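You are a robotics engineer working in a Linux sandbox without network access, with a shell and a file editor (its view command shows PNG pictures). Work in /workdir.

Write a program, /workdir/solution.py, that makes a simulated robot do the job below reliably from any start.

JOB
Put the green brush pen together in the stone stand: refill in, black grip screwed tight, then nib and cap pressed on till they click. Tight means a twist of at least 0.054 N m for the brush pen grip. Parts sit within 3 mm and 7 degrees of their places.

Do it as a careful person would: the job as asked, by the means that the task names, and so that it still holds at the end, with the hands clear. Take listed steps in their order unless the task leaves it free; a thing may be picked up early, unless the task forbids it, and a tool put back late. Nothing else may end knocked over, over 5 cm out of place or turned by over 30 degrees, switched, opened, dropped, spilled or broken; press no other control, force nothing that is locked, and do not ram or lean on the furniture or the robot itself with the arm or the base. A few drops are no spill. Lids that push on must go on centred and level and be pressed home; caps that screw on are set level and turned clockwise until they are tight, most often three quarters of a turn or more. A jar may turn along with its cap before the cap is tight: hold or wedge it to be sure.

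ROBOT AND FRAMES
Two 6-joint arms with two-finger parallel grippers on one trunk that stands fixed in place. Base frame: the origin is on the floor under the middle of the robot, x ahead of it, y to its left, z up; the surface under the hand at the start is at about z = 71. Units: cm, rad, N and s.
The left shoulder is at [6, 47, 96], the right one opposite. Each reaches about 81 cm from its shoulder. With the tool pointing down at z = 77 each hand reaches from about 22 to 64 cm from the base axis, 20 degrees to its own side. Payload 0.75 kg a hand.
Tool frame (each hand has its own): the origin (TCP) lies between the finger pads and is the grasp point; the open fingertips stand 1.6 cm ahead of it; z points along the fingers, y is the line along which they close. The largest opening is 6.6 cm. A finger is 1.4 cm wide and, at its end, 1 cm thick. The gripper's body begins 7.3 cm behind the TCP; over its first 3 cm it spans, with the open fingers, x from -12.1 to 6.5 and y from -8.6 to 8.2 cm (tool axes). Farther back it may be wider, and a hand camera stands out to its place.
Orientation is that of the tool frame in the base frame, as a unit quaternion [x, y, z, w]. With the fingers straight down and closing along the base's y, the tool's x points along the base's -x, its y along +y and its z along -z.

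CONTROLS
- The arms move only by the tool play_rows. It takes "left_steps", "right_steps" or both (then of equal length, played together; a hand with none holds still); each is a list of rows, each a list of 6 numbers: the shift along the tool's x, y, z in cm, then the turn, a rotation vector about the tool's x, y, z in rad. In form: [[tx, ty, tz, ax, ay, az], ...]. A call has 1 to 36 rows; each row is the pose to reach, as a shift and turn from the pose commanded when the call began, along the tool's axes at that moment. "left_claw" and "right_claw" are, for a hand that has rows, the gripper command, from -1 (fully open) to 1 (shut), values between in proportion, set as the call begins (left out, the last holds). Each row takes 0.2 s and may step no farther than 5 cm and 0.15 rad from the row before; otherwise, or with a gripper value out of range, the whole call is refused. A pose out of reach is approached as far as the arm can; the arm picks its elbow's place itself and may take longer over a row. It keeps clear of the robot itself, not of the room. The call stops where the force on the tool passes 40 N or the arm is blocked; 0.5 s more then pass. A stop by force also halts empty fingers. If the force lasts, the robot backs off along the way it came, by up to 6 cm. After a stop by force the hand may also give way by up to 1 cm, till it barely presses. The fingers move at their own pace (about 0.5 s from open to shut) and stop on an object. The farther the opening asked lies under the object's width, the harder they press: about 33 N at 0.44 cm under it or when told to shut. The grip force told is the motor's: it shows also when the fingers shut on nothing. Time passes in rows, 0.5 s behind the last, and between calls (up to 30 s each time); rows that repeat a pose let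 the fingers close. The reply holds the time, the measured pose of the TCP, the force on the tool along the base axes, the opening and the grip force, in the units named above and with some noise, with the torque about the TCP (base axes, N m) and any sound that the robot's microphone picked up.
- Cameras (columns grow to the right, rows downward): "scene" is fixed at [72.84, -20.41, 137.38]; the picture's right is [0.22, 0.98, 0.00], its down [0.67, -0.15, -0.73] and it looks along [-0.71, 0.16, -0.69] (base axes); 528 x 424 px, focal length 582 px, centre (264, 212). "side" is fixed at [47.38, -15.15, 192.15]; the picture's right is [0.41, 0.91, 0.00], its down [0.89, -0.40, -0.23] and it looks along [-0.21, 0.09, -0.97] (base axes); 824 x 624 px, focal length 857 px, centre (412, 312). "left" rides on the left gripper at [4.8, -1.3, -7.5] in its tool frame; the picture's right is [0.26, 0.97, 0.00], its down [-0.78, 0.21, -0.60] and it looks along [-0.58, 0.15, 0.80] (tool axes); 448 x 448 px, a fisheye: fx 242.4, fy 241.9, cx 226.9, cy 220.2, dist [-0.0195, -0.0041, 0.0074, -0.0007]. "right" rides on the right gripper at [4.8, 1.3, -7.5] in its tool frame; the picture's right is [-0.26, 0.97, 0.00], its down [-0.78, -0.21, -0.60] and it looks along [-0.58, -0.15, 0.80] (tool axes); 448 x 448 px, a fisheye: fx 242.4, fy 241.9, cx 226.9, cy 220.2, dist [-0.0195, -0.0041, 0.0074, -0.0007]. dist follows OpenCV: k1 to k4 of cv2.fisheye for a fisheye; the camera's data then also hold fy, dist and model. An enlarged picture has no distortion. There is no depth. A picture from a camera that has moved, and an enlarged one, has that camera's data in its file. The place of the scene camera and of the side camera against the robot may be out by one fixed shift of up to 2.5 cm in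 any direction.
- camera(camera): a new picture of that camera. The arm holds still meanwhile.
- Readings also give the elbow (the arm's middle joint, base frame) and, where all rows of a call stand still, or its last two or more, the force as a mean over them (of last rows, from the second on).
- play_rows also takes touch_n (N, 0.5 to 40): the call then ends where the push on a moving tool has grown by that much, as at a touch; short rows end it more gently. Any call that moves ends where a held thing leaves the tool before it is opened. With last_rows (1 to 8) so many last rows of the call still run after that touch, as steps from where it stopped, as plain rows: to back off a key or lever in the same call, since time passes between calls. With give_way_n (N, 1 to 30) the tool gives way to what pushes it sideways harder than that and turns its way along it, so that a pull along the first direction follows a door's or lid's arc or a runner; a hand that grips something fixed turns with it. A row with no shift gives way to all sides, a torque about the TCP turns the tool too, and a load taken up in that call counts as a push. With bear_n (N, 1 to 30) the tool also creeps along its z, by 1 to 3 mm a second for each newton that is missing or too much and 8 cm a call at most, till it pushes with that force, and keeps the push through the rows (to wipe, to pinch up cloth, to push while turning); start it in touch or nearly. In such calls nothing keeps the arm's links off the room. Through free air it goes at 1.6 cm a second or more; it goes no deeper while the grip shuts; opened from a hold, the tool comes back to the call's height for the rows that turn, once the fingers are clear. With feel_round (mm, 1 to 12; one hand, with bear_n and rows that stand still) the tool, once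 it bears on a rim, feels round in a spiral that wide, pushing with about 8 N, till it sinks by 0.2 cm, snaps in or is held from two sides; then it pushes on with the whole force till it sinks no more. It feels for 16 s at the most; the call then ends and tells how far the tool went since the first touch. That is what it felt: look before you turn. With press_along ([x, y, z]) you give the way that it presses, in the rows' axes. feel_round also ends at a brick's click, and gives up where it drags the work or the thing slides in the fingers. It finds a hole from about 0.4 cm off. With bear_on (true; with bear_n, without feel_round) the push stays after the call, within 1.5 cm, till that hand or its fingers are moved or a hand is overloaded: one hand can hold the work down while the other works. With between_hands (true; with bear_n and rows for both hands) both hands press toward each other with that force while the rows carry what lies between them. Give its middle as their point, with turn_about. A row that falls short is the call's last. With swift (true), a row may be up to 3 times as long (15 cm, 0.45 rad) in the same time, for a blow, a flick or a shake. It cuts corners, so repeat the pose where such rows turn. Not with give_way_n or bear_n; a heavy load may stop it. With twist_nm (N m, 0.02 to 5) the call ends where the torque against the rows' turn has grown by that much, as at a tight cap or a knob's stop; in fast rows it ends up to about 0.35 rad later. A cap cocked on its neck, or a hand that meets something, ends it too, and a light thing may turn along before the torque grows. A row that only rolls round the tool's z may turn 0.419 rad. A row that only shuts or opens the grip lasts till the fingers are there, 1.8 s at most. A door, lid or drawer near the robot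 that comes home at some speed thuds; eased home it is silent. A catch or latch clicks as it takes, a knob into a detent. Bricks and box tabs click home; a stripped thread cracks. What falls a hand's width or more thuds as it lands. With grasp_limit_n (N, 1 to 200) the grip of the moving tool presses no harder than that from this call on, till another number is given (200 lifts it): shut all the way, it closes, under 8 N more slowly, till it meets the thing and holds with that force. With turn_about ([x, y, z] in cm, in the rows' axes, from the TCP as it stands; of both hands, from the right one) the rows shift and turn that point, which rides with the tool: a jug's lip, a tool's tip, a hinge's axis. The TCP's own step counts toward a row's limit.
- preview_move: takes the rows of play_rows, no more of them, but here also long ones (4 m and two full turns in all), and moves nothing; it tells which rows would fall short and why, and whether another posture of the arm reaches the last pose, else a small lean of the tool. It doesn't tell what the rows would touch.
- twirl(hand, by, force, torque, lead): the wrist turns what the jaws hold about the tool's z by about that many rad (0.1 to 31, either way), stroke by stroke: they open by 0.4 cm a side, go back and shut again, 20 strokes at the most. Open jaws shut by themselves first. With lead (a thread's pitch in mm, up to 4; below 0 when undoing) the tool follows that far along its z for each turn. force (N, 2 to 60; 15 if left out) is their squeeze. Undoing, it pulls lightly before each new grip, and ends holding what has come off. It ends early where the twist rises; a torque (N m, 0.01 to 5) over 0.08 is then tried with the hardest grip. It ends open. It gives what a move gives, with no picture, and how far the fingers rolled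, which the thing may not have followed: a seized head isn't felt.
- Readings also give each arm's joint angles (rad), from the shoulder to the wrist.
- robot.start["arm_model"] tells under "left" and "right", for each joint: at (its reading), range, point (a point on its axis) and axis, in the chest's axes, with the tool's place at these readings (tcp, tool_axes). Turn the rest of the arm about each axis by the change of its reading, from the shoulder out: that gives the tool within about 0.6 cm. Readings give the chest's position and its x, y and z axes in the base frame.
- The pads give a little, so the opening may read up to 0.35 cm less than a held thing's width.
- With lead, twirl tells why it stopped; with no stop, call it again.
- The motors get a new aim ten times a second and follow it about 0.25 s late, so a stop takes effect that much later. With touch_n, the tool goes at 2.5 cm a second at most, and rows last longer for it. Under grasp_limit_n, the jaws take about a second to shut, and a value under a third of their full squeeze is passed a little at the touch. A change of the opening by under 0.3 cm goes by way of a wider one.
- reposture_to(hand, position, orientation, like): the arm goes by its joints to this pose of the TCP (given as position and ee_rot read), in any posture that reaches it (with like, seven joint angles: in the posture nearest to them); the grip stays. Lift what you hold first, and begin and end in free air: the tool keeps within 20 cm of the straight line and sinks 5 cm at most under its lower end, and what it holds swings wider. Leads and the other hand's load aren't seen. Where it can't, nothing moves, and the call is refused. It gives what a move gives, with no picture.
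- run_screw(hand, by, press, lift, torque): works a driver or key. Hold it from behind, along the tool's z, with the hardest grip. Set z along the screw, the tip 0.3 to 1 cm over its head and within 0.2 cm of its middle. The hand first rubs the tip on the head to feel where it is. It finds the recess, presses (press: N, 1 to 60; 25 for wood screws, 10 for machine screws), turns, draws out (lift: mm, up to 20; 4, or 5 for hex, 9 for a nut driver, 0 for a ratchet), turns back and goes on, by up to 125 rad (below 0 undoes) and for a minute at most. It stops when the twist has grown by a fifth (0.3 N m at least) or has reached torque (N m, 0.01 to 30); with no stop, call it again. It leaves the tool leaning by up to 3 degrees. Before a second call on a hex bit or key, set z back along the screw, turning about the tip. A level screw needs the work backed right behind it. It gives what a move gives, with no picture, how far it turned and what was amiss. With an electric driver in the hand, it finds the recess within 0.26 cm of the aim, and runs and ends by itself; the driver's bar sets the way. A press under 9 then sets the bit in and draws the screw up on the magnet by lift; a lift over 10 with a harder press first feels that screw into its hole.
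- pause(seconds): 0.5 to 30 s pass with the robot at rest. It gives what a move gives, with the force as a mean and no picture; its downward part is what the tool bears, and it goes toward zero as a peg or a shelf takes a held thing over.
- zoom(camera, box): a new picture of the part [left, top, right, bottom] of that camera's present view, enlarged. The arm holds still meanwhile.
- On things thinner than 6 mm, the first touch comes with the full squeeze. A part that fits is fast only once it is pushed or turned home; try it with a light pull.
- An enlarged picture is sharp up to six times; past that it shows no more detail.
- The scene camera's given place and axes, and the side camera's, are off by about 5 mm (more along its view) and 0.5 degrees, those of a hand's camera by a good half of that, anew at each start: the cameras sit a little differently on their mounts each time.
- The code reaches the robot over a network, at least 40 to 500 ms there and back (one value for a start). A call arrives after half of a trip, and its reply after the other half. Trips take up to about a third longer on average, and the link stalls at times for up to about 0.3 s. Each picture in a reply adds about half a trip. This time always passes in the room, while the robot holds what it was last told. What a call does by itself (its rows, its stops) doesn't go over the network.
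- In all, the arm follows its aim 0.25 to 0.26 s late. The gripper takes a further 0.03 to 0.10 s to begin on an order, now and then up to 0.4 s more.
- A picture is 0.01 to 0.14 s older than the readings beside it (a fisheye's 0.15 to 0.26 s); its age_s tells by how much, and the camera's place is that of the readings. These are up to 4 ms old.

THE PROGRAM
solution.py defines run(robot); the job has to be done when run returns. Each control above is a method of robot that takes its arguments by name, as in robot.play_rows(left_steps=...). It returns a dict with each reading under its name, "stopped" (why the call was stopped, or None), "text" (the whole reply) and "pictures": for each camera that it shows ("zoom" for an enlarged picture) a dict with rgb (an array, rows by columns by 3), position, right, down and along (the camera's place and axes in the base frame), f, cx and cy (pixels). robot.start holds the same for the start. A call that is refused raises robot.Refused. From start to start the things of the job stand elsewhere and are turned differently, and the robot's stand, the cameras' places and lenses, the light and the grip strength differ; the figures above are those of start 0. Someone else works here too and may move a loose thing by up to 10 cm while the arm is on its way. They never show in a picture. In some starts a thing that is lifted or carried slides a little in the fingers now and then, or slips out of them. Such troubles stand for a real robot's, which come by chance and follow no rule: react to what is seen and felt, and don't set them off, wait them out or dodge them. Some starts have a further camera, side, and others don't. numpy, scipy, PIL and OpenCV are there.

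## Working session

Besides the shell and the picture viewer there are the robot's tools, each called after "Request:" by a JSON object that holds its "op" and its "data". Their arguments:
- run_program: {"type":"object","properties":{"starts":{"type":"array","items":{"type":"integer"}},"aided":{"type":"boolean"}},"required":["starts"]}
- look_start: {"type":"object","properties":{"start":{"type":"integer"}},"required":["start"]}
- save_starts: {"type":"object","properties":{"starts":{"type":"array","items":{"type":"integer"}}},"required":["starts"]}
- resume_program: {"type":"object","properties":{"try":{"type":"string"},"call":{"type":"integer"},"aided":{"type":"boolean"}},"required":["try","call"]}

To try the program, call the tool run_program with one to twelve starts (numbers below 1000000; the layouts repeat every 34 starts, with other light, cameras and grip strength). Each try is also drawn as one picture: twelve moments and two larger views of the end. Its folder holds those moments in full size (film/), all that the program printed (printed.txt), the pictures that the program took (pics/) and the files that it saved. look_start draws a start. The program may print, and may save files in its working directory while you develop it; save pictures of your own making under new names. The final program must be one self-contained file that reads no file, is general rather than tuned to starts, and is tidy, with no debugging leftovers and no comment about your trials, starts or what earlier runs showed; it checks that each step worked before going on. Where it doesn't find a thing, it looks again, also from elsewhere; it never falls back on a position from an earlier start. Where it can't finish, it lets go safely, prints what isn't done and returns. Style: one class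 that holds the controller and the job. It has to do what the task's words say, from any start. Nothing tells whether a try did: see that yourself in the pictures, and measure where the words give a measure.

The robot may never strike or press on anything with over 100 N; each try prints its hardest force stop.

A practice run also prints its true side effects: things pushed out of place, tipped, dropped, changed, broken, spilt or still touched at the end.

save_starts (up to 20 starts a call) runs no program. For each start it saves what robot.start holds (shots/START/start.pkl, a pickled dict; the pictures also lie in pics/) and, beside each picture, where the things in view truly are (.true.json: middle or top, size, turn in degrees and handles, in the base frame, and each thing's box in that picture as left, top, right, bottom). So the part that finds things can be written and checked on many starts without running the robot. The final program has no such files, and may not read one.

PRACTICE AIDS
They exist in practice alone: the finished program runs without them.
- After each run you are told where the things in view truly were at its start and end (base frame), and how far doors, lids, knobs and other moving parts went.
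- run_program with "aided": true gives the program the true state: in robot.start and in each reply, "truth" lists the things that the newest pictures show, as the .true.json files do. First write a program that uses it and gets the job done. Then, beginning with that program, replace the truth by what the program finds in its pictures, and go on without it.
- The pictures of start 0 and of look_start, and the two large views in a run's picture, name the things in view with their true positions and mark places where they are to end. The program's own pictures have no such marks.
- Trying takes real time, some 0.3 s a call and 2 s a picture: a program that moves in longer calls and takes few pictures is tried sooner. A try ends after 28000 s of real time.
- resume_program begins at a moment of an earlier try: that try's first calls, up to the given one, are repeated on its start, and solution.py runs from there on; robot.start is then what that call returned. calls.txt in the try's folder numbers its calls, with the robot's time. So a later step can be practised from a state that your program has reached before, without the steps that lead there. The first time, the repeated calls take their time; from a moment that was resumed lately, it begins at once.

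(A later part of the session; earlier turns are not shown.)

```bash
cd /workdir; cat src/f_ctrl.py
```

```text
class Setback(Exception):
    """A step did not work out."""


class PenAssembly:
    """The controller of both arms, and the job."""

    def __init__(self, robot):
        self.robot = robot
        self.rng = np.random.default_rng(0)
        self.arms = {name: make_arm(name, robot.start) for name in HANDS}
        self.places = {}                      # poses of the stand and of the parts not in a hand
        self.sounds = []
        self.note(robot.start)

    # ------------------------------------------------------------ readings

    def call(self, control, **arguments):
        reply = getattr(self.robot, control)(**arguments)
        if "left_position" in reply:
            self.note(reply)
        return reply

    def note(self, reply):
        self.reply = reply
        for name, arm in self.arms.items():
            motors = np.array(reply[name + "_joint angles"])[JOINTS]
            exact = joints_for(arm, read_pose(reply, name), motors)
            arm.q = motors if exact is None or np.abs(exact - motors).max() > 0.02 else exact
            arm.width = reply[name + "_gripper_width"]
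            arm.force = np.array(reply[name + "_ft_force"])
            arm.torque = np.array(reply[name + "_wrist_torque"])

    @staticmethod
    def tool(arm):
        """The best estimate of where the tool truly is."""
        return forward(arm, arm.q, arm.errors)[0]

    def other(self, arm):
        return self.arms[HANDS[1 - HANDS.index(arm.name)]]

    def place_of(self, name):
        for arm in self.arms.values():
            if arm.holds == name:
                return self.tool(arm) @ arm.grasp
        return self.places[name]

    # ------------------------------------------------------------ motion

    def play(self, arm, commands, width=None, **options):
        """Plays a list of motor commands; tells whether all of them ran."""
        if width is not None:
            options[arm.name + "_claw"] = float(np.clip(1 - 2 * width / FULL_WIDTH, -1, 1))
        poses, last = [], arm.command
        for q in commands:
            T = forward(arm, q)[0]
            step = gap(T, last)
            pieces = int(max(np.linalg.norm(step[:3]) / 4.5, np.linalg.norm(step[3:]) / 0.14)) + 1
            poses += [nudge(last, step * (i + 1) / pieces) for i in range(pieces)]
            last = T
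        for first in range(0, len(poses), 36):
            local = [inverse(arm.command) @ T for T in poses[first:first + 36]]
            rows = [[*map(float, T[:3, 3]), *map(float, turn_of(T))] for T in local]
            reply = self.call("play_rows", **{arm.name + "_steps": rows}, **options)
            arm.command = arm.command @ local[-1]
            if reply["stopped"] or "short by" in reply["text"]:
                self.recover_command(arm)
                return False
        return True

    def recover_command(self, arm):
        """Gives the arm a known command that keeps it where it is."""
        T = forward(arm, arm.q + arm.leads.mean(0))[0]
        try:
            self.call("reposture_to", hand=arm.name, position=T[:3, 3].tolist(),
                      orientation=Rotation.from_matrix(T[:3, :3]).as_quat().tolist(),
                      like=[float(a) for a in self.reply[arm.name + "_joint angles"]])
        except self.robot.Refused:
            pass
        arm.command = T

    def follow(self, arm, path, width=None, learn=True, load=0, **options):
        """Takes the motors along a path of angles. Each command leads its joint by what friction
        holds back, and ends in the middle of that play so that nothing creeps."""
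        middle, half = arm.leads.mean(0), (arm.leads[1] - arm.leads[0]) / 2
        speed = np.diff([arm.q, *path], axis=0)
        travel = np.abs(speed).sum(0)
        ways = np.clip(speed / 2e-4, -1, 1)
        commands = [q + middle + half * way + load for q, way in zip(path, ways)]
        commands += [commands[-1]] * 4 + [path[-1] + middle + load]
        done = self.play(arm, commands, width, **options)
        if done and learn:
            gain = np.where(np.abs(speed[-1]) < 0.02, LEARNING, 0.4 * LEARNING)
            for j in np.flatnonzero((np.abs(ways[-1]) == 1) & (travel > 1e-3)):
                side = int(ways[-1][j] > 0)
                lead = arm.leads[side, j] + gain[j] * np.clip(path[-1][j] - arm.q[j], -0.015, 0.015)
                arm.leads[side, j] = np.clip(lead, *(LEADS[side, j] + LEAD_RANGE[j] * np.array([-1, 1])))
        return done

    def path_to(self, arm, goals, pace=2.5, q=None):
        """Motor angles along straight lines through the goals, or None if they can't be followed."""
        q = arm.q if q is None else q
        last, path = forward(arm, q, arm.errors)[0], []
        for goal in goals:
            step = gap(goal, last)
            rows = int(max(np.linalg.norm(step[:3]), 22 * np.linalg.norm(step[3:])) / pace) + 1
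            for i in range(rows):
                q = joints_for(arm, nudge(last, step * (i + 1) / rows), q, arm.errors)
                if q is None or np.any(q < arm.limits[:, 0] + 0.04) or np.any(q > arm.limits[:, 1] - 0.04):
                    return None
                path.append(q)
            last = goal
        return path

    def go(self, arm, *goals, pace=2.5, **options):
        path = self.path_to(arm, goals, pace)
        if path is None:
            raise Setback(f"the {arm.name} hand can't reach where it has to go")
        return self.follow(arm, path, **options)

    def fine_path(self, arm, point, shift, pace):
        """Moves a point of the hand by shoulder and wrist alone. The other joints stay stuck,
        which is far more exact, at the price of a slight turn of the tool."""
        local = apply(inverse(self.tool(arm)), point)
        level = abs(shift[2]) < 0.06
        joints = [FOREARM, PITCH] if level else [SHOULDER, FOREARM, PITCH]
        axes = slice(2 if level else 3)
        rows = int(np.linalg.norm(shift) / pace) + 1
        q, path = arm.q.copy(), []
        for i in range(rows):
            for _ in range(3):
                T, J = forward(arm, q, arm.errors)
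                here = apply(T, local)
                J = J[:3] + np.cross(J[3:].T, here - T[:3, 3]).T
                q[joints] += np.linalg.solve(J[axes, joints], (point + shift * (i + 1) / rows - here)[axes])
            path.append(q.copy())
        return path

    def settle(self, arm, goal, local, within=0.04, height=0.1, turned=1.2 * DEG, tries=6):
        """Brings the tool's point `local` to where it is in the pose `goal`, by the readings."""
        for attempt in range(tries + 1):
            T = self.tool(arm)
            miss = apply(goal, local) - apply(T, local)
            askew = np.linalg.norm(gap(goal, T)[3:]) > turned + 0.5 * DEG * attempt
            if not askew and np.linalg.norm(miss[:2]) < within and abs(miss[2]) < height:
                return True
            if attempt == tries:
                return False
            if askew or np.linalg.norm(miss[:2]) > 0.45 or abs(miss[2]) > 1.5:
                self.go(arm, goal, pace=0.8)
            else:
                miss[2] *= abs(miss[2]) >= height
                self.follow(arm, self.fine_path(arm, apply(T, local), miss, 0.3))

    def load_for(self, arm, local, force):
        """The motor offsets with which the tool's point `local` pushes down with that force."""
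        T, J = forward(arm, arm.q, arm.errors)
        J = J[:3] + np.cross(J[3:].T, T[:3, :3] @ local).T
        return -J[2] * force / 100 / STIFFNESS

    def creep(self, arm, local, goal, step=0.25, force=0.0):
        """Takes the tool's point `local` straight up or down to `goal` in short steps, each of
        which mends the last one's error. Tells whether it got there."""
        stalls, stride = 0, step
        while stalls < 4:
            here = apply(self.tool(arm), local)
            shift = goal - here
            if abs(shift[2]) < 0.1:
                return True
            shift[2] = np.clip(shift[2], -stride, stride)
            self.follow(arm, self.fine_path(arm, here, shift, 0.15), learn=not force,
                        load=self.load_for(arm, local, force))
            moved = apply(self.tool(arm), local) - here
            exact = np.linalg.norm(moved - shift) < 0.12
            stride = min(stride * 2, 4 * step) if exact else step
            stalls = stalls + 1 if moved[2] / shift[2] < 0.3 else 0
            if (goal - here - moved)[2] * shift[2] < 0:
                return True
        return False

    def set_width(self, arm, width, **options):
        """Moves the fingers while the arm's command stands."""
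        self.call("play_rows", **{arm.name + "_steps": [[0.0] * 6] * 3,
                                  arm.name + "_claw": float(np.clip(1 - 2 * width / FULL_WIDTH, -1, 1))},
                  **options)

    # ------------------------------------------------------------ seeing

    def shoot(self, arm, at=None, span=5.0):
        """A picture of the hand's camera; with `at`, enlarged to about `span` cm round that point."""
        if at is None:
            return make_view(self.call("camera", camera=arm.name)["pictures"][arm.name], arm.name)
        whole = make_view(self.robot.start["pictures"][arm.name], arm.name)
        seen = apply(inverse(self.tool(arm) @ arm.mount), at)
        half = np.clip(whole.focal[0] * span / 2 / np.linalg.norm(seen), 36, 130)
        middle = np.clip(project(whole, seen), half + 1, np.array(whole.rgb.shape[1::-1]) - half - 1)
        reply = self.call("zoom", camera=arm.name, box=[*map(float, middle - half), *map(float, middle + half)])
        return make_view(reply["pictures"]["zoom"], arm.name)

    def scene(self, tools=None, places=None, grasps=None):
        """All bodies, with the given poses of tools, parts and grasps in place of the known ones."""
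        bodies = {name: (SHAPES[name], T) for name, T in {**self.places, **(places or {})}.items()}
        for name, arm in self.arms.items():
            T = tools[name] if tools and name in tools else self.tool(arm)
            if arm.holds:
                bodies[arm.holds] = (SHAPES[arm.holds], T @ (grasps or {}).get(arm.holds, arm.grasp))
            bodies.update(hand_bodies(name, T, arm.width))
        return bodies

    def calibrate_mount(self, arm, views):
        """Finds how the camera truly sits on the hand from the fingers in its pictures."""
        bodies = hand_bodies(arm.name, np.eye(4), arm.width)

        def arrange(x):
            return {arm.name: nudge(arm.mount, x)}, bodies

        results = [fit(views, arrange, [0.3, 0.3, 0.4] + [0.25 * DEG] * 3, [(arm.name, 1), (arm.name, -1)],
                       start=[0, 0, z, 0, 0, 0], reaches=(14, 10, 6, 4, 2.5, 2)) for z in (0, -0.6, 0.6)]
        best = max(results, key=lambda result: share(result)[0])
        if share(best)[0] > 0.6:
            arm.mount = nudge(arm.mount, best.x)
        return share(best)[0] > 0.6

    def pose_doubt(self, arm):
        """The tool pose's slopes against the arm's errors, and the covariance of those errors."""
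        T = self.tool(arm)
        moved = gap(forward(arm, arm.q)[0], arm.seen_at)
        way = min(np.linalg.norm(moved[:3]) + 15 * np.linalg.norm(moved[3:]), 30)
        drift = np.r_[np.zeros(12), [0.02 + 0.003 * way] * 3, [0.001 + 0.00012 * way] * 3]
        slopes = np.array([gap(forward(arm, arm.q, arm.errors + 1e-5 * row)[0], T) / 1e-5
                           for row in np.eye(18)]).T
        return slopes, arm.cov + np.diag(drift ** 2)

    def measure(self, views, loose=None, reaches=(6, 4, 2.5, 2), keep=True):
        """Fits the hands that took these views, and the parts in `loose` {name: (cm, rad)}.
        A fit that matches the pictures is taken over."""
        loose = loose or {}
        arms = [self.arms[name] for name in HANDS if any(v.camera == name for v in views)]
        tools = {name: self.tool(arm) for name, arm in self.arms.items()}
        doubts = [self.pose_doubt(arm) for arm in arms]
        roots = [np.linalg.cholesky(H @ P @ H.T) for H, P in doubts]
        held = {arm.holds: arm for arm in self.arms.values() if arm.holds}
        spread, start = [1.0] * 6 * len(arms), np.zeros(6 * (len(arms) + len(loose)))
        for name, (shift, tilt) in loose.items():
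            spread += [*np.broadcast_to(shift, 3), tilt, tilt, 0.05 if name == "barrel" else 1e-4]

        def poses(x):
            x = x.reshape(-1, 6)
            moved = {**tools, **{arm.name: nudge(tools[arm.name], root @ z) for arm, root, z in zip(arms, roots, x)}}
            places, grasps = {}, {}
            for name, step in zip(loose, x[len(arms):]):
                if name in held:
                    pivot = pose([0, 0, apply(inverse(held[name].grasp), [TIP_X, 0, TIP_Z])[2]])
                    grasps[name] = held[name].grasp @ pivot @ nudge(np.eye(4), step) @ inverse(pivot)
                else:
                    places[name] = self.places[name] @ nudge(np.eye(4), step)
            return moved, places, grasps

        def arrange(x):
            moved, places, grasps = poses(x)
            return {arm.name: moved[arm.name] @ arm.mount for arm in arms}, self.scene(moved, places, grasps)

        names = [*self.places, *held]
        for k, (arm, root) in enumerate(zip(arms, roots)):
            if np.linalg.norm(root[:3]) + 20 * np.linalg.norm(root[3:]) > 0.6:
                view = min((v for v in views if v.camera == arm.name), key=lambda v: v.focal[0])
                step = shake_fit(view, tools[arm.name] @ arm.mount, self.scene(), names,
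                                 tools[arm.name][:3, 3], root @ root.T, self.rng)
                start[6 * k:6 * k + 6] = np.linalg.solve(root, step)
        result = fit(views, arrange, spread, names, start, reaches)
        result.good = all(share(result, arm.name)[0] > 0.45 and share(result, arm.name)[1] > 30 for arm in arms)
        if result.good and keep:
            for k, (arm, root, (H, P)) in enumerate(zip(arms, roots, doubts)):
                mine = slice(6 * k, 6 * k + 6)
                gain = P @ H.T @ np.linalg.inv(root.T)
                wanted = nudge(tools[arm.name], root @ result.x[mine])
                arm.errors = arm.errors + gain @ result.x[mine]
                arm.errors[12:] += gap(wanted, self.tool(arm))
                arm.cov = P - gain @ (np.eye(6) - result.cov[mine, mine]) @ gain.T
                arm.seen_at = forward(arm, arm.q)[0]
            _, places, grasps = poses(result.x)
            self.places.update(places)
            for name, grasp in grasps.items():
                held[name].grasp = grasp
        return result

    # ------------------------------------------------------------ planning

    def bearing(self, arm, point):
        """The heading from the arm's shoulder to a point."""
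        way = np.asarray(point) - arm.points[SHOULDER] - arm.errors[12:15]
        return np.arctan2(way[1], way[0])

    def posture(self, arm, T):
        """The motor angles for a tool pose if the arm works well there, else None."""
        if distance_to([(BOARD, np.eye(4))], skin(hand_bodies("", T, FULL_WIDTH).values())).min() < 2.5:
            return None
        seed = arm.zero.copy()
        seed[1:] = 0.4, 1.4, 0, 1.0, 0
        home = forward(arm, seed)[0]
        seed[WAIST] += (self.bearing(arm, T[:3, 3]) - self.bearing(arm, home[:3, 3])) * arm.axes[WAIST][2]
        home = forward(arm, seed)[0]
        seed[ROLL] += gap(T, home)[5] * forward(arm, seed)[1][5, ROLL]
        q = joints_for(arm, T, seed, arm.errors)
        if q is None or np.any(q < arm.limits[:, 0] + 0.12) or np.any(q > arm.limits[:, 1] - 0.12):
            return None
        return q if q[ELBOW] > 0.45 and q[PITCH] > 0.35 else None

    def clearance(self, arm, T, width, but=()):
        """How far the hand at T stays from the parts that stand about."""
        bodies = list(hand_bodies(arm.name, T, width).values())
        room = [np.inf]
        for name, place in self.places.items():
            if name != "stand" and name not in but:
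                points, radii = beads(SHAPES[name], place)
                room.append(np.min(distance_to(bodies, points) - radii))
        return min(room)

    @staticmethod
    def hands_apart(A, B):
        """The room between two hands at these poses."""
        one, two = (list(hand_bodies("", T, FULL_WIDTH).values()) for T in (A, B))
        return min(distance_to(one, skin(two)).min(), distance_to(two, skin(one)).min())

    @staticmethod
    def pinch_pose(point, heading, lean, across=TIP_X):
        """The tool pose that has the fingertips' edge at `point`."""
        R = tool_axes(heading, lean)
        return pose(point - R @ [across, 0, TIP_Z], R)

    def watch_pose(self, arm, point, busy):
        """A pose from which the arm's camera sees `point` from the side, clear of the other
        hand's poses `busy`."""
        facing = np.arctan2(*(-busy[0][1::-1, 0]))
        options = []
        for swing, lean, back, high in product(np.arange(-45, 46, 15) * DEG, np.array([35, 25, 15]) * DEG,
                                               (12, 15, 18, 22), (0, 3, 6)):
            heading = self.bearing(arm, point) + swing
            T = pose(point - back * np.array([np.cos(heading), np.sin(heading), 0]), tool_axes(heading, lean))
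            T[2, 3] = max(point[2], self.places["stand"][2, 3] + 6) + high
            options.append((back + high + 10 * abs(np.cos(heading - facing)) - 5 * lean + 2 * abs(swing), T))
        for _, T in sorted(options, key=lambda option: option[0]):
            if (self.clearance(arm, T, FULL_WIDTH) > 2.5 and all(self.hands_apart(T, B) > 3 for B in busy)
                    and self.posture(arm, T) is not None):
                return T
        raise Setback("there is no place to watch from")
```

```bash
cd /workdir; cat devx.py; echo ------; cat x4.py; echo -----; cat x5.py; echo -----; cat x6.py; cat vt.py ov.py
```

```text
# dev wrapper: logging, overlays, checkpoints
import pickle,os,sys,time
np.set_printoptions(precision=2,suppress=True,linewidth=190)
def overlay(view,eye,scene,names,k=1,reach=3):
    im=cv2.resize(view.rgb,None,fx=k,fy=k,interpolation=cv2.INTER_CUBIC)
    im=np.clip((im/255.)**.75*290,0,255).astype(np.uint8)
    e=visible_edges(view,eye,scene,names)
    if len(e.owner)==0: return im
    at,w=find_edges(view,e,reach)
    for p,a,ww in zip(e.pixels,at,w):
        c=(0,255,255) if ww>0.3 and abs(a)<1.2 else (255,0,0)
        cv2.circle(im,tuple(np.round(((p+0.5)*k-0.5)*16).astype(int)),10,c,-1,cv2.LINE_AA,4)
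    return im
class Dbg(PenAssembly):
    def __init__(s,robot,state=None):
        s.n=0; s.log=[('start',{},robot.start)]; s.truth={t['name']:t for t in robot.start.get('truth',[])}
        os.makedirs('ov',exist_ok=True); os.makedirs('st',exist_ok=True)
        if state:
            d=pickle.load(open(state,'rb')); first=d.pop('first'); s.__dict__.update(d)
            now=robot.start
            class R:
                start=first; Refused=robot.Refused
                def __getattr__(_,k): return getattr(robot,k)
            s.robot=R()
        else: super().__init__(robot)
    def keep(s,tag=''):
        d={k:v for k,v in s.__dict__.items() if k not in('robot','log')}; d['first']=s.robot.start
        pickle.dump(d,open(f'st/{s.n}.pkl','wb')); print('== state',s.n,tag,flush=True)
    def call(s,control,**kw):
        r=super().call(control,**kw); s.n+=1
        s.log.append((control,kw,r))
        for t in r.get('truth',[]): s.truth[t['name']]=t
        if 'left_position' in r:
            extra=[l for l in r['text'].split('\n') if not l.startswith(('left_','right_','chest','clock')) and 'joints allow' not in l]
            if extra or r['stopped']: print(s.n,'!!',control,r['stopped'],extra,flush=True)
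        return r
    def rel(s,T): return inverse(s.places['stand'])@T
    def follow(s,arm,path,*a,**kw):
        q0=arm.q.copy(); ok=super().follow(arm,path,*a,**kw)
        g=gap(s.tool(arm),forward(arm,path[-1],arm.errors)[0])
        print(s.n,arm.name[0],'mv',len(path),'by',gap(forward(arm,path[-1])[0],forward(arm,q0)[0])[:3],'miss',g[:3],'dq',np.round((arm.q-path[-1])*1e3).astype(int),'F',arm.force,'w',arm.width,flush=True)
        return ok
    def measure(s,views,loose=None,*a,**kw):
        before={h:s.tool(x) for h,x in s.arms.items()}; t=time.process_time()
        r=super().measure(views,loose,*a,**kw)
        txt=' '.join(f'{c[0]}.{b}={v[0]}/{v[1]}' for (c,b),v in r.tally.items())
        print(s.n,'see','ok' if r.good else 'BAD',txt,f'{time.process_time()-t:.1f}s')
        for h in sorted({v.camera for v in views}):
            g=gap(s.tool(s.arms[h]),before[h])
            if np.abs(g[:3]).max()>.04 or np.abs(g[3:]).max()>.2*DEG: print('     ',h,'corr',g[:3],g[3:]/DEG)
        for n in (loose or {}):
            T=s.rel(s.place_of(n)); print('     ',n,T[:3,3],'tilt',T[:2,2]/DEG,end='')
            for x in s.arms.values():
                if x.holds==n: print(' tips at',apply(inverse(x.grasp),[TIP_X,0,TIP_Z]),'axis in tool',x.grasp[:2,2]/DEG,end='')
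            print(flush=True)
        sc=s.scene(); names=[k for k in sc if isinstance(k,str)]
        cv2.imwrite(f'ov/{s.n:03d}.jpg',np.hstack([overlay(v,s.tool(s.arms[v.camera])@s.arms[v.camera].mount,sc,names) for v in views])[...,::-1],[1,92])
        return r
    def dump(s): pickle.dump(s.log,open('log.pkl','wb'))
------
def run(robot):
    d=Dbg(robot)
    try: go(d)
    finally: d.dump()
def go(d):
    b=np.array(d.truth['brush pen barrel']['centre']); W=pose([b[0],b[1],75.6]); o=W[:3,3]
    d.places={'stand':W,**{n:W@pose(v) for n,v in HOLES.items()}}
    for h,a in d.arms.items():
        m=a.mount; print(h,d.calibrate_mount(a,[make_view(d.robot.start['pictures'][h],h)]),gap(a.mount,m))
    for h,a in d.arms.items():
        hd=d.bearing(a,o); way=np.array([np.cos(hd),np.sin(hd),0])
        for back,z,lean,sw in ((17,20,10,0),(15,13,28,20*(1 if h=='left' else -1))):
            d.go(a,pose(o-back*way+[0,0,z],tool_axes(hd+sw*DEG,lean*DEG)))
            d.measure([d.shoot(a)])
    d.keep()
    a=d.arms['right']; w=d.arms['left']
    top=apply(d.places['barrel'],[0,0,9.16])
    def pick(): 
        p=apply(d.places['grip'],[0,0,1.0]); return d.pinch_pose(p,d.bearing(a,p),0,across=0.1)
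    T=pick(); G=d.pinch_pose(top,d.bearing(a,top),0,across=0)
    print('postures',d.posture(a,T),d.posture(a,G),'clear',d.clearance(a,T,2.8,but=['grip']))
    d.go(w,d.watch_pose(w,top,[T,G]),width=6.6); d.measure([d.shoot(w)])
    d.go(a,nudge(T,[0,0,9,0,0,0]),width=2.8); d.measure([d.shoot(a)])
    d.go(a,nudge(T,[0,0,4,0,0,0])); d.measure([d.shoot(a)],{'grip':(.05,.02)})
    T=pick(); d.go(a,T,pace=.6); d.measure([d.shoot(a)],{'grip':(.05,.02)})
    T=pick(); d.settle(a,T,[0,0,TIP_Z],within=.06,height=.15)
    d.keep('before close')
    d.set_width(a,0,grasp_limit_n=200); print('width',a.width,d.reply['right_grip_force'])
    a.holds='grip'; a.grasp=inverse(d.tool(a))@d.places.pop('grip')
    d.measure([d.shoot(a)],{'grip':(.1,.03)})
    d.creep(a,a.grasp[:3,3],d.place_of('grip')[:3,3]+[0,0,1.0])
    d.go(a,nudge(d.tool(a),[0,0,7.5,0,0,0]),pace=1.5)
    d.measure([d.shoot(a)],{'grip':(.1,.1)})
    def aim(h):
        P=d.place_of('grip'); Tt=d.tool(a); top=apply(d.places['barrel'],[0,0,9.16+h])
        R=align(P[:3,2],d.places['barrel'][:3,2])
        return pose(top+R@(Tt[:3,3]-P[:3,3]),R@Tt[:3,:3])
    def see(): d.measure([d.shoot(a,top+[0,0,1],6),d.shoot(w,top+[0,0,1.5],7)],{'grip':(.1,.03),'barrel':(.03,.01)})
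    d.go(a,aim(1.5),pace=1.5)
    d.keep('over barrel')
    for h in (.5,.5):
        see(); d.settle(a,aim(h),a.grasp[:3,3],within=.04,height=.2)
    see(); d.keep('aligned')
    print(d.creep(a,a.grasp[:3,3],top-[0,0,1]))
    see(); d.keep()
    print(d.truth['brush pen grip'])
-----
def run(robot):
    d=Dbg(robot,'/workdir/runs/010_start6/st/53.pkl'); d.log=[('start',{},robot.start)]
    try: go(d)
    finally: d.dump()
def go(d):
    a=d.arms['right']; w=d.arms['left']
    top=apply(d.places['barrel'],[0,0,9.16])
    T=d.tool(a)
    d.go(w,d.watch_pose(w,top,[T@pose(rotation=turn([0,0,r])) for r in np.arange(0,6.3,.5)])); d.measure([d.shoot(w)])
    def see(): d.measure([d.shoot(w,top+[0,0,0],5)],{'barrel':(.03,.01)})
    def roll(by,claw=None,hold=3):
        n=int(abs(by)/.2)+1
        q0=a.q.copy(); qc=joints_for(a,a.command,a.q)
        rows=[[0,0,0,0,0,by*(i+1)/n] for i in range(n)]+[[0,0,0,0,0,by]]*hold
        d.call('play_rows',right_steps=rows); a.command=a.command@pose(rotation=turn([0,0,by]))
        qc=joints_for(a,a.command,a.q)
        print(d.n,'roll %.2f'%a.q[5],'lead',np.round((qc-a.q)*1e3),'M',a.torque,'F',a.force,'z %.2f'%d.tool(a)[2,3],'w',a.width,flush=True)
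    d.set_width(a,0,grasp_limit_n=12)
    for stroke in range(4):
        for k in range(5 if stroke==0 else 6): roll(.5 if stroke==0 else .8)
        see(); print(d.truth['brush pen grip'],d.truth['brush pen barrel']); d.keep()
        d.set_width(a,2.7); roll(-2.4); roll(-2.4); d.set_width(a,0)
-----
def run(robot):
    d=Dbg(robot,'/workdir/runs/011_start6/st/95.pkl'); d.log=[('start',{},robot.start)]
    try: go(d)
    finally: d.dump()
def go(d):
    a=d.arms['right']; w=d.arms['left']
    top=apply(d.places['barrel'],[0,0,9.16])
    def see(): d.measure([d.shoot(w,top+[0,0,0],4)],{'barrel':(.03,.01)})
    def roll(by,hold=2,pace=.2):
        n=int(abs(by)/pace)+1
        rows=[[0,0,0,0,0,by*(i+1)/n] for i in range(n)]+[[0,0,0,0,0,by]]*hold
        d.call('play_rows',right_steps=rows); a.command=a.command@pose(rotation=turn([0,0,by]))
        qc=joints_for(a,a.command,a.q)
        print(d.n,'roll %.2f'%a.q[5],'lead',np.round((qc-a.q)*1e3),'M',a.torque,'F',a.force,'z %.2f'%d.tool(a)[2,3],'w',a.width,flush=True)
    d.set_width(a,2.7); roll(-4.8,0,.4); d.set_width(a,0)
    for k in range(8): roll(.4)
    see(); print(d.truth['brush pen grip'],d.truth['brush pen barrel'])
    d.set_width(a,0,grasp_limit_n=200)
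    for k in range(5): roll(.15,pace=.05)
    see(); print(d.truth['brush pen grip'],d.truth['brush pen barrel'])
    d.set_width(a,3); a.holds=None; d.places['grip']=d.places['barrel']@pose([0,0,8.22]); roll(-a.q[5],0,.4)
    for x in (a,w): x.leads=LEADS.copy(); d.recover_command(x)
    d.go(a,nudge(d.tool(a),[0,0,6,0,0,0]))
    d.keep('screwed')
    for name,a,w,zp,wd,hover,mouth,seat in (('nib',w,a,1.95,2.2,.4,12.74,11.24),('cap',a,w,2.2,3,3.5,12.74,10.64)):
        top=apply(d.places['barrel'],[0,0,mouth])
        def pick(): 
            p=apply(d.places[name],[0,0,zp]); return d.pinch_pose(p,d.bearing(a,p),lean)
        lean=(22 if name=='nib' else 10)*DEG
        T=pick(); G=d.pinch_pose(top+[0,0,zp],d.bearing(a,top),lean)
        print('postures',d.posture(a,T),d.posture(a,G),'clear',d.clearance(a,T,wd,but=[name]))
        d.go(w,nudge(d.tool(w),[0,0,2,0,0,0]),d.watch_pose(w,top,[G,T]),width=6.6); d.measure([d.shoot(w)])
        d.go(a,nudge(d.tool(a),[0,0,5,0,0,0]),nudge(T,[0,0,12,0,0,0]),nudge(T,[0,0,4,0,0,0]),width=wd); d.measure([d.shoot(a)],{name:(.05,.02)})
        T=pick(); d.go(a,nudge(T,[0,0,.5,0,0,0]),pace=.6); d.measure([d.shoot(a)],{name:(.05,.02)})
        T=pick(); d.settle(a,T,[TIP_X,0,TIP_Z],within=.06,height=.1)
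        d.set_width(a,0,grasp_limit_n=200); print('width',a.width,d.reply[a.name+'_grip_force'])
        a.holds=name; a.grasp=inverse(d.tool(a))@d.places.pop(name)
        d.measure([d.shoot(a)],{name:(.1,.03)})
        d.creep(a,a.grasp[:3,3],d.place_of(name)[:3,3]+[0,0,1.7])
        d.go(a,nudge(d.tool(a),[0,0,top[2]+hover+1-d.place_of(name)[2,3],0,0,0]),pace=2)
        d.measure([d.shoot(a)],{name:(.1,.1)})
        def aim(h):
            P=d.place_of(name); Tt=d.tool(a); top=apply(d.places['grip'],[0,0,4.52+h])
            R=align(P[:3,2],d.places['grip'][:3,2])
            return pose(top+R@(Tt[:3,3]-P[:3,3]),R@Tt[:3,:3])
        def see(h=1): d.measure([d.shoot(a,top+[0,0,h],6),d.shoot(w,top+[0,0,h],6)],{name:(.1,.03),'barrel':(.03,.01),'grip':(.1,.01)})
        d.go(a,aim(hover+1),pace=1.5)
        for h in (hover,.4):
            see(h+1); d.settle(a,aim(h),a.grasp[:3,3],within=.04,height=.2,tries=4)
        see(); d.keep('aligned')
        goal=apply(d.places['grip'],[0,0,seat-8.22-.3])
        print(d.creep(a,a.grasp[:3,3],goal)); see()
        for F in (3,6,9,12,16,20,25):
            here=d.place_of(name)[:3,3]
            d.follow(a,d.fine_path(a,here,np.array([0,0,-.15]),.15),learn=False,load=d.load_for(a,a.grasp[:3,3],F))
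            print('F',F,'z',d.rel(d.place_of(name))[2,3]+2.8)
        see(); d.keep('pressed')
        d.follow(a,[a.q],learn=False)
        d.set_width(a,wd+.6); d.places[name]=d.place_of(name); a.holds=None
        d.go(a,nudge(d.tool(a),[0,0,5,0,0,0]),pace=1.2); see()
        print([t for n,t in d.truth.items() if n in('brush nib','green brush pen cap','brush pen grip')]); d.keep('done')
import pickle,json,glob,cv2,numpy as np
def load(s):
    return pickle.load(open(f'shots/{s}/start.pkl','rb'))
def truth(s,cam):
    return {t['name']:t for t in json.load(open(f'shots/{s}/pics/000_{cam}.true.json'))['things']}
def save(name,rgb): cv2.imwrite('v/'+name+'.png',np.ascontiguousarray(rgb[...,::-1]))
def tile(ims,n):
    h=max(i.shape[0] for i in ims); w=max(i.shape[1] for i in ims)
    rows=(len(ims)+n-1)//n
    out=np.zeros((rows*h,n*w,3),np.uint8)
    for k,i in enumerate(ims):
        out[k//n*h:k//n*h+i.shape[0],k%n*w:k%n*w+i.shape[1]]=i
    return out
def runlog(r):
    return pickle.load(open(glob.glob(f'/workdir/runs/{r:03d}_*')[0]+'/log.pkl','rb'))
def pics(L):
    return [(i,k,p) for i,(n,kw,r) in enumerate(L) if i>0 for k,p in r['pictures'].items()]
def lab(im,t):
    im=im.copy(); cv2.putText(im,str(t),(3,14),0,0.5,(255,255,0),1); return im
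import sys,glob,cv2,numpy as np
from vt import *
r=glob.glob(f'runs/{int(sys.argv[1]):03d}_*')[0]
fs=sorted(glob.glob(r+'/ov/*.jpg'))
if len(sys.argv)>2:
    a=sys.argv[2:]
    fs=fs[int(a[0]):] if a[0].startswith('-') else [f for f in fs if str(int(f[-7:-4])) in a]
ims=[]
for f in fs:
    im=cv2.imread(f)[...,::-1]
    for k in range(0,im.shape[1],448): ims.append(lab(np.ascontiguousarray(im[:448,k:k+448]),f[-7:-4]))
save('t',tile(ims[:16],4))
```

```bash
cd /workdir; ls runs/012_start6 runs/012_start6/st runs/011_start6/st; cat runs/012_start6/printed.txt | cut -c1-220 | head -80; nproc; free -g
```

```text
runs/011_start6/st:
62.pkl
73.pkl
84.pkl
95.pkl

runs/012_start6:
calls.txt
film
film.png
log.pkl
ov
pics
printed.txt
solution.py
st

runs/012_start6/st:
119.pkl
97 roll -2.19 lead [  1.  -8.   2.   8.  -5. -10.] M [ 0.09  0.01 -0.06] F [-3.3 -3.9  0.6] z 83.42 w 2.72
99 roll -1.79 lead [ 2. -7.  2.  9. -3. -3.] M [-0.12  0.39  0.04] F [6.5 5.7 2.6] z 83.42 w 1.71
100 roll -1.39 lead [ 1. -7.  0. 11. -3. -8.] M [-0.09  0.25  0.02] F [3.4 1.8 2.1] z 83.42 w 1.71
101 roll -1.00 lead [-0. -6. -2. 12. -1.  0.] M [-0.2   0.24  0.06] F [5.2 4.8 3.5] z 83.40 w 1.71
102 roll -0.60 lead [-1. -5. -2. 12. -1. -2.] M [ 0.11 -0.04  0.09] F [-0.2  0.3  2. ] z 83.40 w 1.71
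103 roll -0.19 lead [-2. -6. -1. 10. -4. -3.] M [ 0.15 -0.2   0.09] F [-4.4 -3.9  2.4] z 83.40 w 1.71
104 roll 0.21 lead [-3. -6. -3.  8. -3. -4.] M [ 0.23 -0.25  0.04] F [-5.  -6.8  1.5] z 83.39 w 1.71
105 roll 0.60 lead [-3. -5. -4.  6. -1. -0.] M [ 0.13 -0.23  0.06] F [-5.8 -4.8  0.8] z 83.38 w 1.71
106 roll 1.00 lead [-3. -5. -2.  5. -3.  1.] M [-0.01  0.02  0.06] F [-4.5 -4.3  0.2] z 83.41 w 1.71
107 see ok l.stand=23/23 l.barrel=76/94 l.grip=70/128 0.2s
      left corr [-0.05 -0.06  0.03] [ 0.11 -0.07 -0.09]
      barrel [-0.01 -0.01 -2.72] tilt [0.31 0.08]
{'name': 'brush pen grip', 'centre': [39.3, -11.9, 83.3], 'size': [1.7, 1.7, 4.5], 'yaw': -158.0, 'tilt': 2, 'foot_top_z': [81.0, 85.6]} {'name': 'brush pen barrel', 'centre': [39.1, -12.0, 77.4], 'size': [1.6, 1.8, 9.2]
109 roll 1.15 lead [-3. -6. -1.  4. -3.  1.] M [-0.02  0.03  0.06] F [-5.2 -3.9  0.1] z 83.41 w 1.67
110 roll 1.30 lead [-3. -7.  0.  5. -4.  2.] M [-0.21  0.16  0.1 ] F [1.6 3.4 1.5] z 83.41 w 1.67
111 roll 1.45 lead [-3. -6. -1.  3. -2.  3.] M [-0.15  0.06  0.08] F [-3.1 -0.4 -0.5] z 83.41 w 1.67
112 roll 1.60 lead [-3. -5. -1.  3. -1.  3.] M [ 0.46 -0.19  0.01] F [-11.8 -10.3   0. ] z 83.43 w 1.67
113 roll 1.75 lead [-3. -7.  2.  4. -4. -0.] M [-0.22  0.24  0.06] F [0.8 1.6 1.9] z 83.43 w 1.67
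114 see ok l.stand=24/24 l.barrel=94/116 l.grip=8/123 0.2s
      barrel [-0.02 -0.03 -2.71] tilt [ 0.34 -0.09]
{'name': 'brush pen grip', 'centre': [39.2, -12.0, 83.3], 'size': [1.7, 1.7, 4.5], 'yaw': 159.0, 'tilt': 1, 'foot_top_z': [81.0, 85.6]} {'name': 'brush pen barrel', 'centre': [39.1, -12.0, 77.5], 'size': [1.6, 1.8, 9.2],
116 roll 0.00 lead [-0. -6.  0.  6. -3. -4.] M [ 0.01  0.02 -0.04] F [-3.6 -2.7 -0.6] z 83.42 w 2.98
119 r mv 3 by [-0.01  0.01  6.  ] miss [ 0.03 -0.03 -0.55] dq [ 0  9  4 -1 -8 -1] F [ 5.2  6.  -1.3] w 2.98
== state 119 screwed
postures [ 1.02  0.95  1.03  0.03  0.75 -0.01] None clear -1.1978663065180384
120 r mv 8 by [-12.75  -8.14   2.58] miss [0.03 0.1  0.53] dq [  0 -15   0  -1  -3   8] F [ 1.4 -2.5  1.1] w 6.57
121 see ok r.stand=162/162 r.barrel=28/29 r.refill=12/12 r.nib=32/33 r.cap=29/30 r.grip=33/39 0.2s
      right corr [-0.01 -0.1  -0.04] [-0.05  0.05 -0.03]
122 l mv 16 by [19.26 -6.94 -2.06] miss [-0.13  0.05 -0.43] dq [ 2  7  1 -2  0  2] F [ 1.2 -2.   0.1] w 2.19
123 see ok l.stand=187/193 l.barrel=3/3 l.refill=77/80 l.nib=48/49 0.3s
      left corr [0.02 0.04 0.06] [-0.14  0.    0.03]
      nib [-0.    4.99 -1.5 ] tilt [-0.08 -0.15]
124 l mv 6 by [ 0.13 -0.11 -3.13] miss [ 0.4  -0.62  2.  ] dq [  1 -25 -13  -6   3   1] F [  6.3 -11.7  13. ] w 2.19
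125 see ok l.stand=188/195 l.barrel=3/3 l.refill=24/86 l.nib=51/51 0.2s
      left corr [ 0.07 -0.    0.02] [-0.06 -0.01  0.03]
      nib [-0.01  5.   -1.51] tilt [-0.26  0.17]
126 l mv 4 by [-0.47  0.64 -2.55] miss [ 0.45 -0.69  2.58] dq [  1 -38  -5  -5  -2  -2] F [-7.2 11.1 14.7] w 2.18
127 l mv 4 by [-0.44  0.68 -2.6 ] miss [ 0.46 -0.7   2.55] dq [  0 -36  -8  -3   2  -4] F [-0.6  1.8 19.6] w 2.18
128 l mv 4 by [-0.45  0.69 -2.57] miss [ 0.53 -0.77  2.59] dq [  1 -36  -8  -8  -4   2] F [-7.2 13.3 20.6] w 2.18
129 l mv 4 by [-0.52  0.76 -2.61] miss [ 0.51 -0.74  2.58] dq [  0 -36  -8  -4  -2  -9] F [-9.5 16.6 17.5] w 2.18
130 l mv 4 by [-0.5   0.73 -2.6 ] miss [ 0.43 -0.72  2.58] dq [  1 -38  -3  -5  -5  -8] F [-5.6  8.3 17.6] w 2.18
131 l mv 4 by [-0.43  0.71 -2.6 ] miss [ 0.51 -0.67  2.6 ] dq [ -1 -38  -6  -4   0  -4] F [-3.   4.7 18.2] w 2.18
width 0.0 25.4
133 see ok l.stand=196/199 l.barrel=13/20 l.refill=24/88 l.nib=51/51 0.3s
      nib [ 0.01  4.95 -1.49] tilt [-0.38  0.58] tips at [ 1.2  -0.29  4.52] axis in tool [-23.16   0.66]
134 l mv 2 by [-0.    0.    0.25] miss [-0.07  0.19 -0.25] dq [-1  1  5  0  2 -1] F [-1.   1.7  5.4] w 0.0
135 l mv 3 by [ 0.07 -0.17  0.26] miss [-0.01  0.09 -0.19] dq [-1  3 -1  2  4  2] F [0.7 0.7 3.6] w 0.0
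136 l mv 2 by [ 0.03 -0.07  0.25] miss [-0.05  0.11 -0.24] dq [ 0  1  7 -1 -5  5] F [-0.3  1.3  4.6] w 0.0
137 l mv 2 by [ 0.05 -0.08  0.25] miss [-0.14  0.   -0.28] dq [ 1  4  2  4 -3 -1] F [-0.4  2.5  4.2] w 0.0
138 l mv 7 by [-0.07  0.04 12.88] miss [-0.16  0.14 -0.6 ] dq [1 5 6 1 3 3] F [-11.5  16.5  -4.3] w 0.0
139 see ok l.stand=133/133 l.barrel=38/39 l.refill=49/52 l.cap=27/28 l.grip=45/49 l.nib=0/66 0.3s
      left corr [ 0.01 -0.13  0.  ] [-0.1   0.14 -0.01]
      nib [-0.39  5.02 10.85] tilt [0.74 0.48] tips at [ 1.2  -0.29  4.52] axis in tool [-23.16   0.66]
Traceback (most recent call last):
  File "solution.py", line 929, in run
    try: go(d)
         ~~^^^
  File "solution.py", line 973, in go
    d.go(a,aim(hover+1),pace=1.5)
    ~~~~^^^^^^^^^^^^^^^^^^^^^^^^^
  File "solution.py", line 639, in go
    raise Setback(f"the {arm.name} hand can't reach where it has to go")
<run_path>.Setback: the left hand can't reach where it has to go
2
               total        used        free      shared  buff/cache   available
Mem:               3           0           3           0           0           3
Swap:              0           0           0
```

View /workdir/start0/pics/000_scene.png

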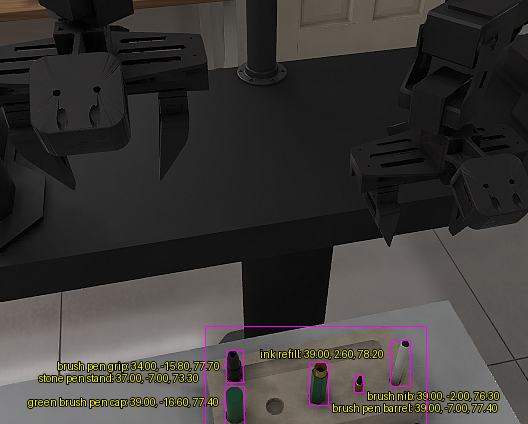

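```bash
cd /workdir; cat x1.py; cat shots/0/pics/000_scene.true.json | head -120
```

```text
def run(robot):
    d=Dbg(robot)
    try: go(d)
    finally: d.dump()
def go(d):
    b=np.array(d.truth['brush pen barrel']['centre']); W=pose([b[0],b[1],75.6]); o=W[:3,3]
    d.places={'stand':W,**{n:W@pose(v) for n,v in HOLES.items()}}
    for h,a in d.arms.items():
        m=a.mount; print(h,d.calibrate_mount(a,[make_view(d.robot.start['pictures'][h],h)]),gap(a.mount,m))
    for h,a in d.arms.items():
        hd=d.bearing(a,o); way=np.array([np.cos(hd),np.sin(hd),0])
        for back,z,lean,sw in ((17,20,10,0),(15,13,28,20*(1 if h=='left' else -1))):
            d.go(a,pose(o-back*way+[0,0,z],tool_axes(hd+sw*DEG,lean*DEG)))
            d.measure([d.shoot(a)])
    d.keep()
    a=d.arms['left']; w=d.arms['right']
    p=apply(d.places['refill'],[0,0,9.0]); T=d.pinch_pose(p,d.bearing(a,p),20*DEG)
    d.go(a,nudge(T,[0,0,4,0,0,0]),width=3.0); d.measure([d.shoot(a)],{'refill':(.05,.02)})
    p=apply(d.places['refill'],[0,0,9.0]); T=d.pinch_pose(p,d.bearing(a,p),20*DEG)
    d.go(a,T,pace=.8); d.settle(a,T,[TIP_X,0,TIP_Z])
    d.measure([d.shoot(a),d.shoot(w,p,6)],{'refill':(.05,.02)})
    p=apply(d.places['refill'],[0,0,9.0]); T=d.pinch_pose(p,d.bearing(a,p),20*DEG)
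    d.settle(a,T,[TIP_X,0,TIP_Z])
    d.keep('before close')
    d.set_width(a,0,grasp_limit_n=15); print('width',a.width,d.reply['left_grip_force'])
    d.set_width(a,0); print('width',a.width,d.reply['left_grip_force'])
    a.holds='refill'; a.grasp=inverse(d.tool(a))@d.places.pop('refill')
    d.measure([d.shoot(a),d.shoot(w,p,6)],{'refill':(.1,.03)})
    d.go(a,nudge(d.tool(a),[0,0,3.5,0,0,0]),pace=.4,learn=False)
    d.go(a,nudge(d.tool(a),[0,0,7,0,0,0]),pace=1.5)
    d.measure([d.shoot(a)],{'refill':(.1,.03)})
    top=apply(d.places['barrel'],[0,0,9.16])
    def aim(h):
        P=d.place_of('refill'); Tt=d.tool(a); top=apply(d.places['barrel'],[0,0,9.16+h])
        R=align(P[:3,2],d.places['barrel'][:3,2])
        return pose(top+R@(Tt[:3,3]-P[:3,3]),R@Tt[:3,:3])
    G=aim(1.0); print('posture',d.posture(a,G))
    d.go(w,d.watch_pose(w,top,[G,aim(-8)])); d.measure([d.shoot(w)])
    d.go(a,G,pace=1.5)
    d.keep('over barrel')
    for h in (1.0,.35,.35):
        d.measure([d.shoot(a,top+[0,0,1],6),d.shoot(w,top+[0,0,2],7)],{'refill':(.1,.03),'barrel':(.03,.01)})
        d.settle(a,aim(.35),a.grasp[:3,3],within=.03)
    d.keep('aligned')
    d.follow(a,d.fine_path(a,d.place_of('refill')[:3,3],np.array([0,0,-1.5]),.1),learn=False)
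    d.measure([d.shoot(a,top+[0,0,1],6),d.shoot(w,top+[0,0,2],7)],{'refill':(.1,.03),'barrel':(.03,.01)})
    for h in (-4,-7):
        d.go(a,aim(h),pace=.3,learn=False)
        d.measure([d.shoot(a,top+[0,0,1],6),d.shoot(w,top+[0,0,2],7)],{'refill':(.1,.03),'barrel':(.03,.01)})
    d.keep('deep')
    d.set_width(a,3); d.places['refill']=d.place_of('refill'); a.holds=None
    d.go(a,nudge(d.tool(a),[0,0,3,0,0,0]),pace=1)
    d.measure([d.shoot(a,top+[0,0,1],6),d.shoot(w,top+[0,0,1],5)],{'refill':((.1,.1,1),.03),'barrel':(.03,.01)},reaches=(14,10,6,3,2))
    print(d.truth['ink refill'])
    d.keep('end')
{"time_s": 0.0, "things": [{"name": "ink refill", "centre": [39.0, 2.6, 78.2], "size": [1.0, 1.0, 10.0], "yaw": -90.0, "tilt": 0, "foot_top_z": [73.2, 83.2], "box": [390, 340, 410, 386]}, {"name": "brush pen grip", "centre": [34.0, -15.8, 77.7], "size": [1.7, 1.7, 4.5], "yaw": -72.0, "tilt": 2, "foot_top_z": [75.4, 80.0], "box": [226, 350, 243, 382]}, {"name": "brush nib", "centre": [39.0, -2.0, 76.3], "size": [1.0, 1.0, 4.5], "yaw": -90.0, "tilt": 0, "foot_top_z": [74.1, 78.6], "box": [354, 375, 363, 392]}, {"name": "green brush pen cap", "centre": [39.0, -16.6, 77.4], "size": [1.8, 1.8, 5.6], "yaw": -90.0, "tilt": 0, "foot_top_z": [74.6, 80.2], "box": [225, 386, 244, 424]}, {"name": "brush pen barrel", "centre": [39.0, -7.0, 77.4], "size": [1.6, 1.8, 9.2], "yaw": -90.0, "tilt": 0, "foot_top_z": [72.8, 82.0], "box": [309, 362, 328, 405]}, {"name": "stone pen stand", "centre": [37.0, -7.0, 73.3], "size": [24.0, 11.2, 4.6], "yaw": -90.0, "tilt": 0, "foot_top_z": [71.0, 75.6], "box": [205, 326, 426, 424]}, {"name": "sponge", "centre": [62.0, 9.0, 72.6], "corners": [[66.9, 11.2, 71.3], [58.1, 12.7, 71.3], [57.1, 6.8, 72.7], [65.9, 5.3, 73.9]], "top_z": 74.2}]}
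```

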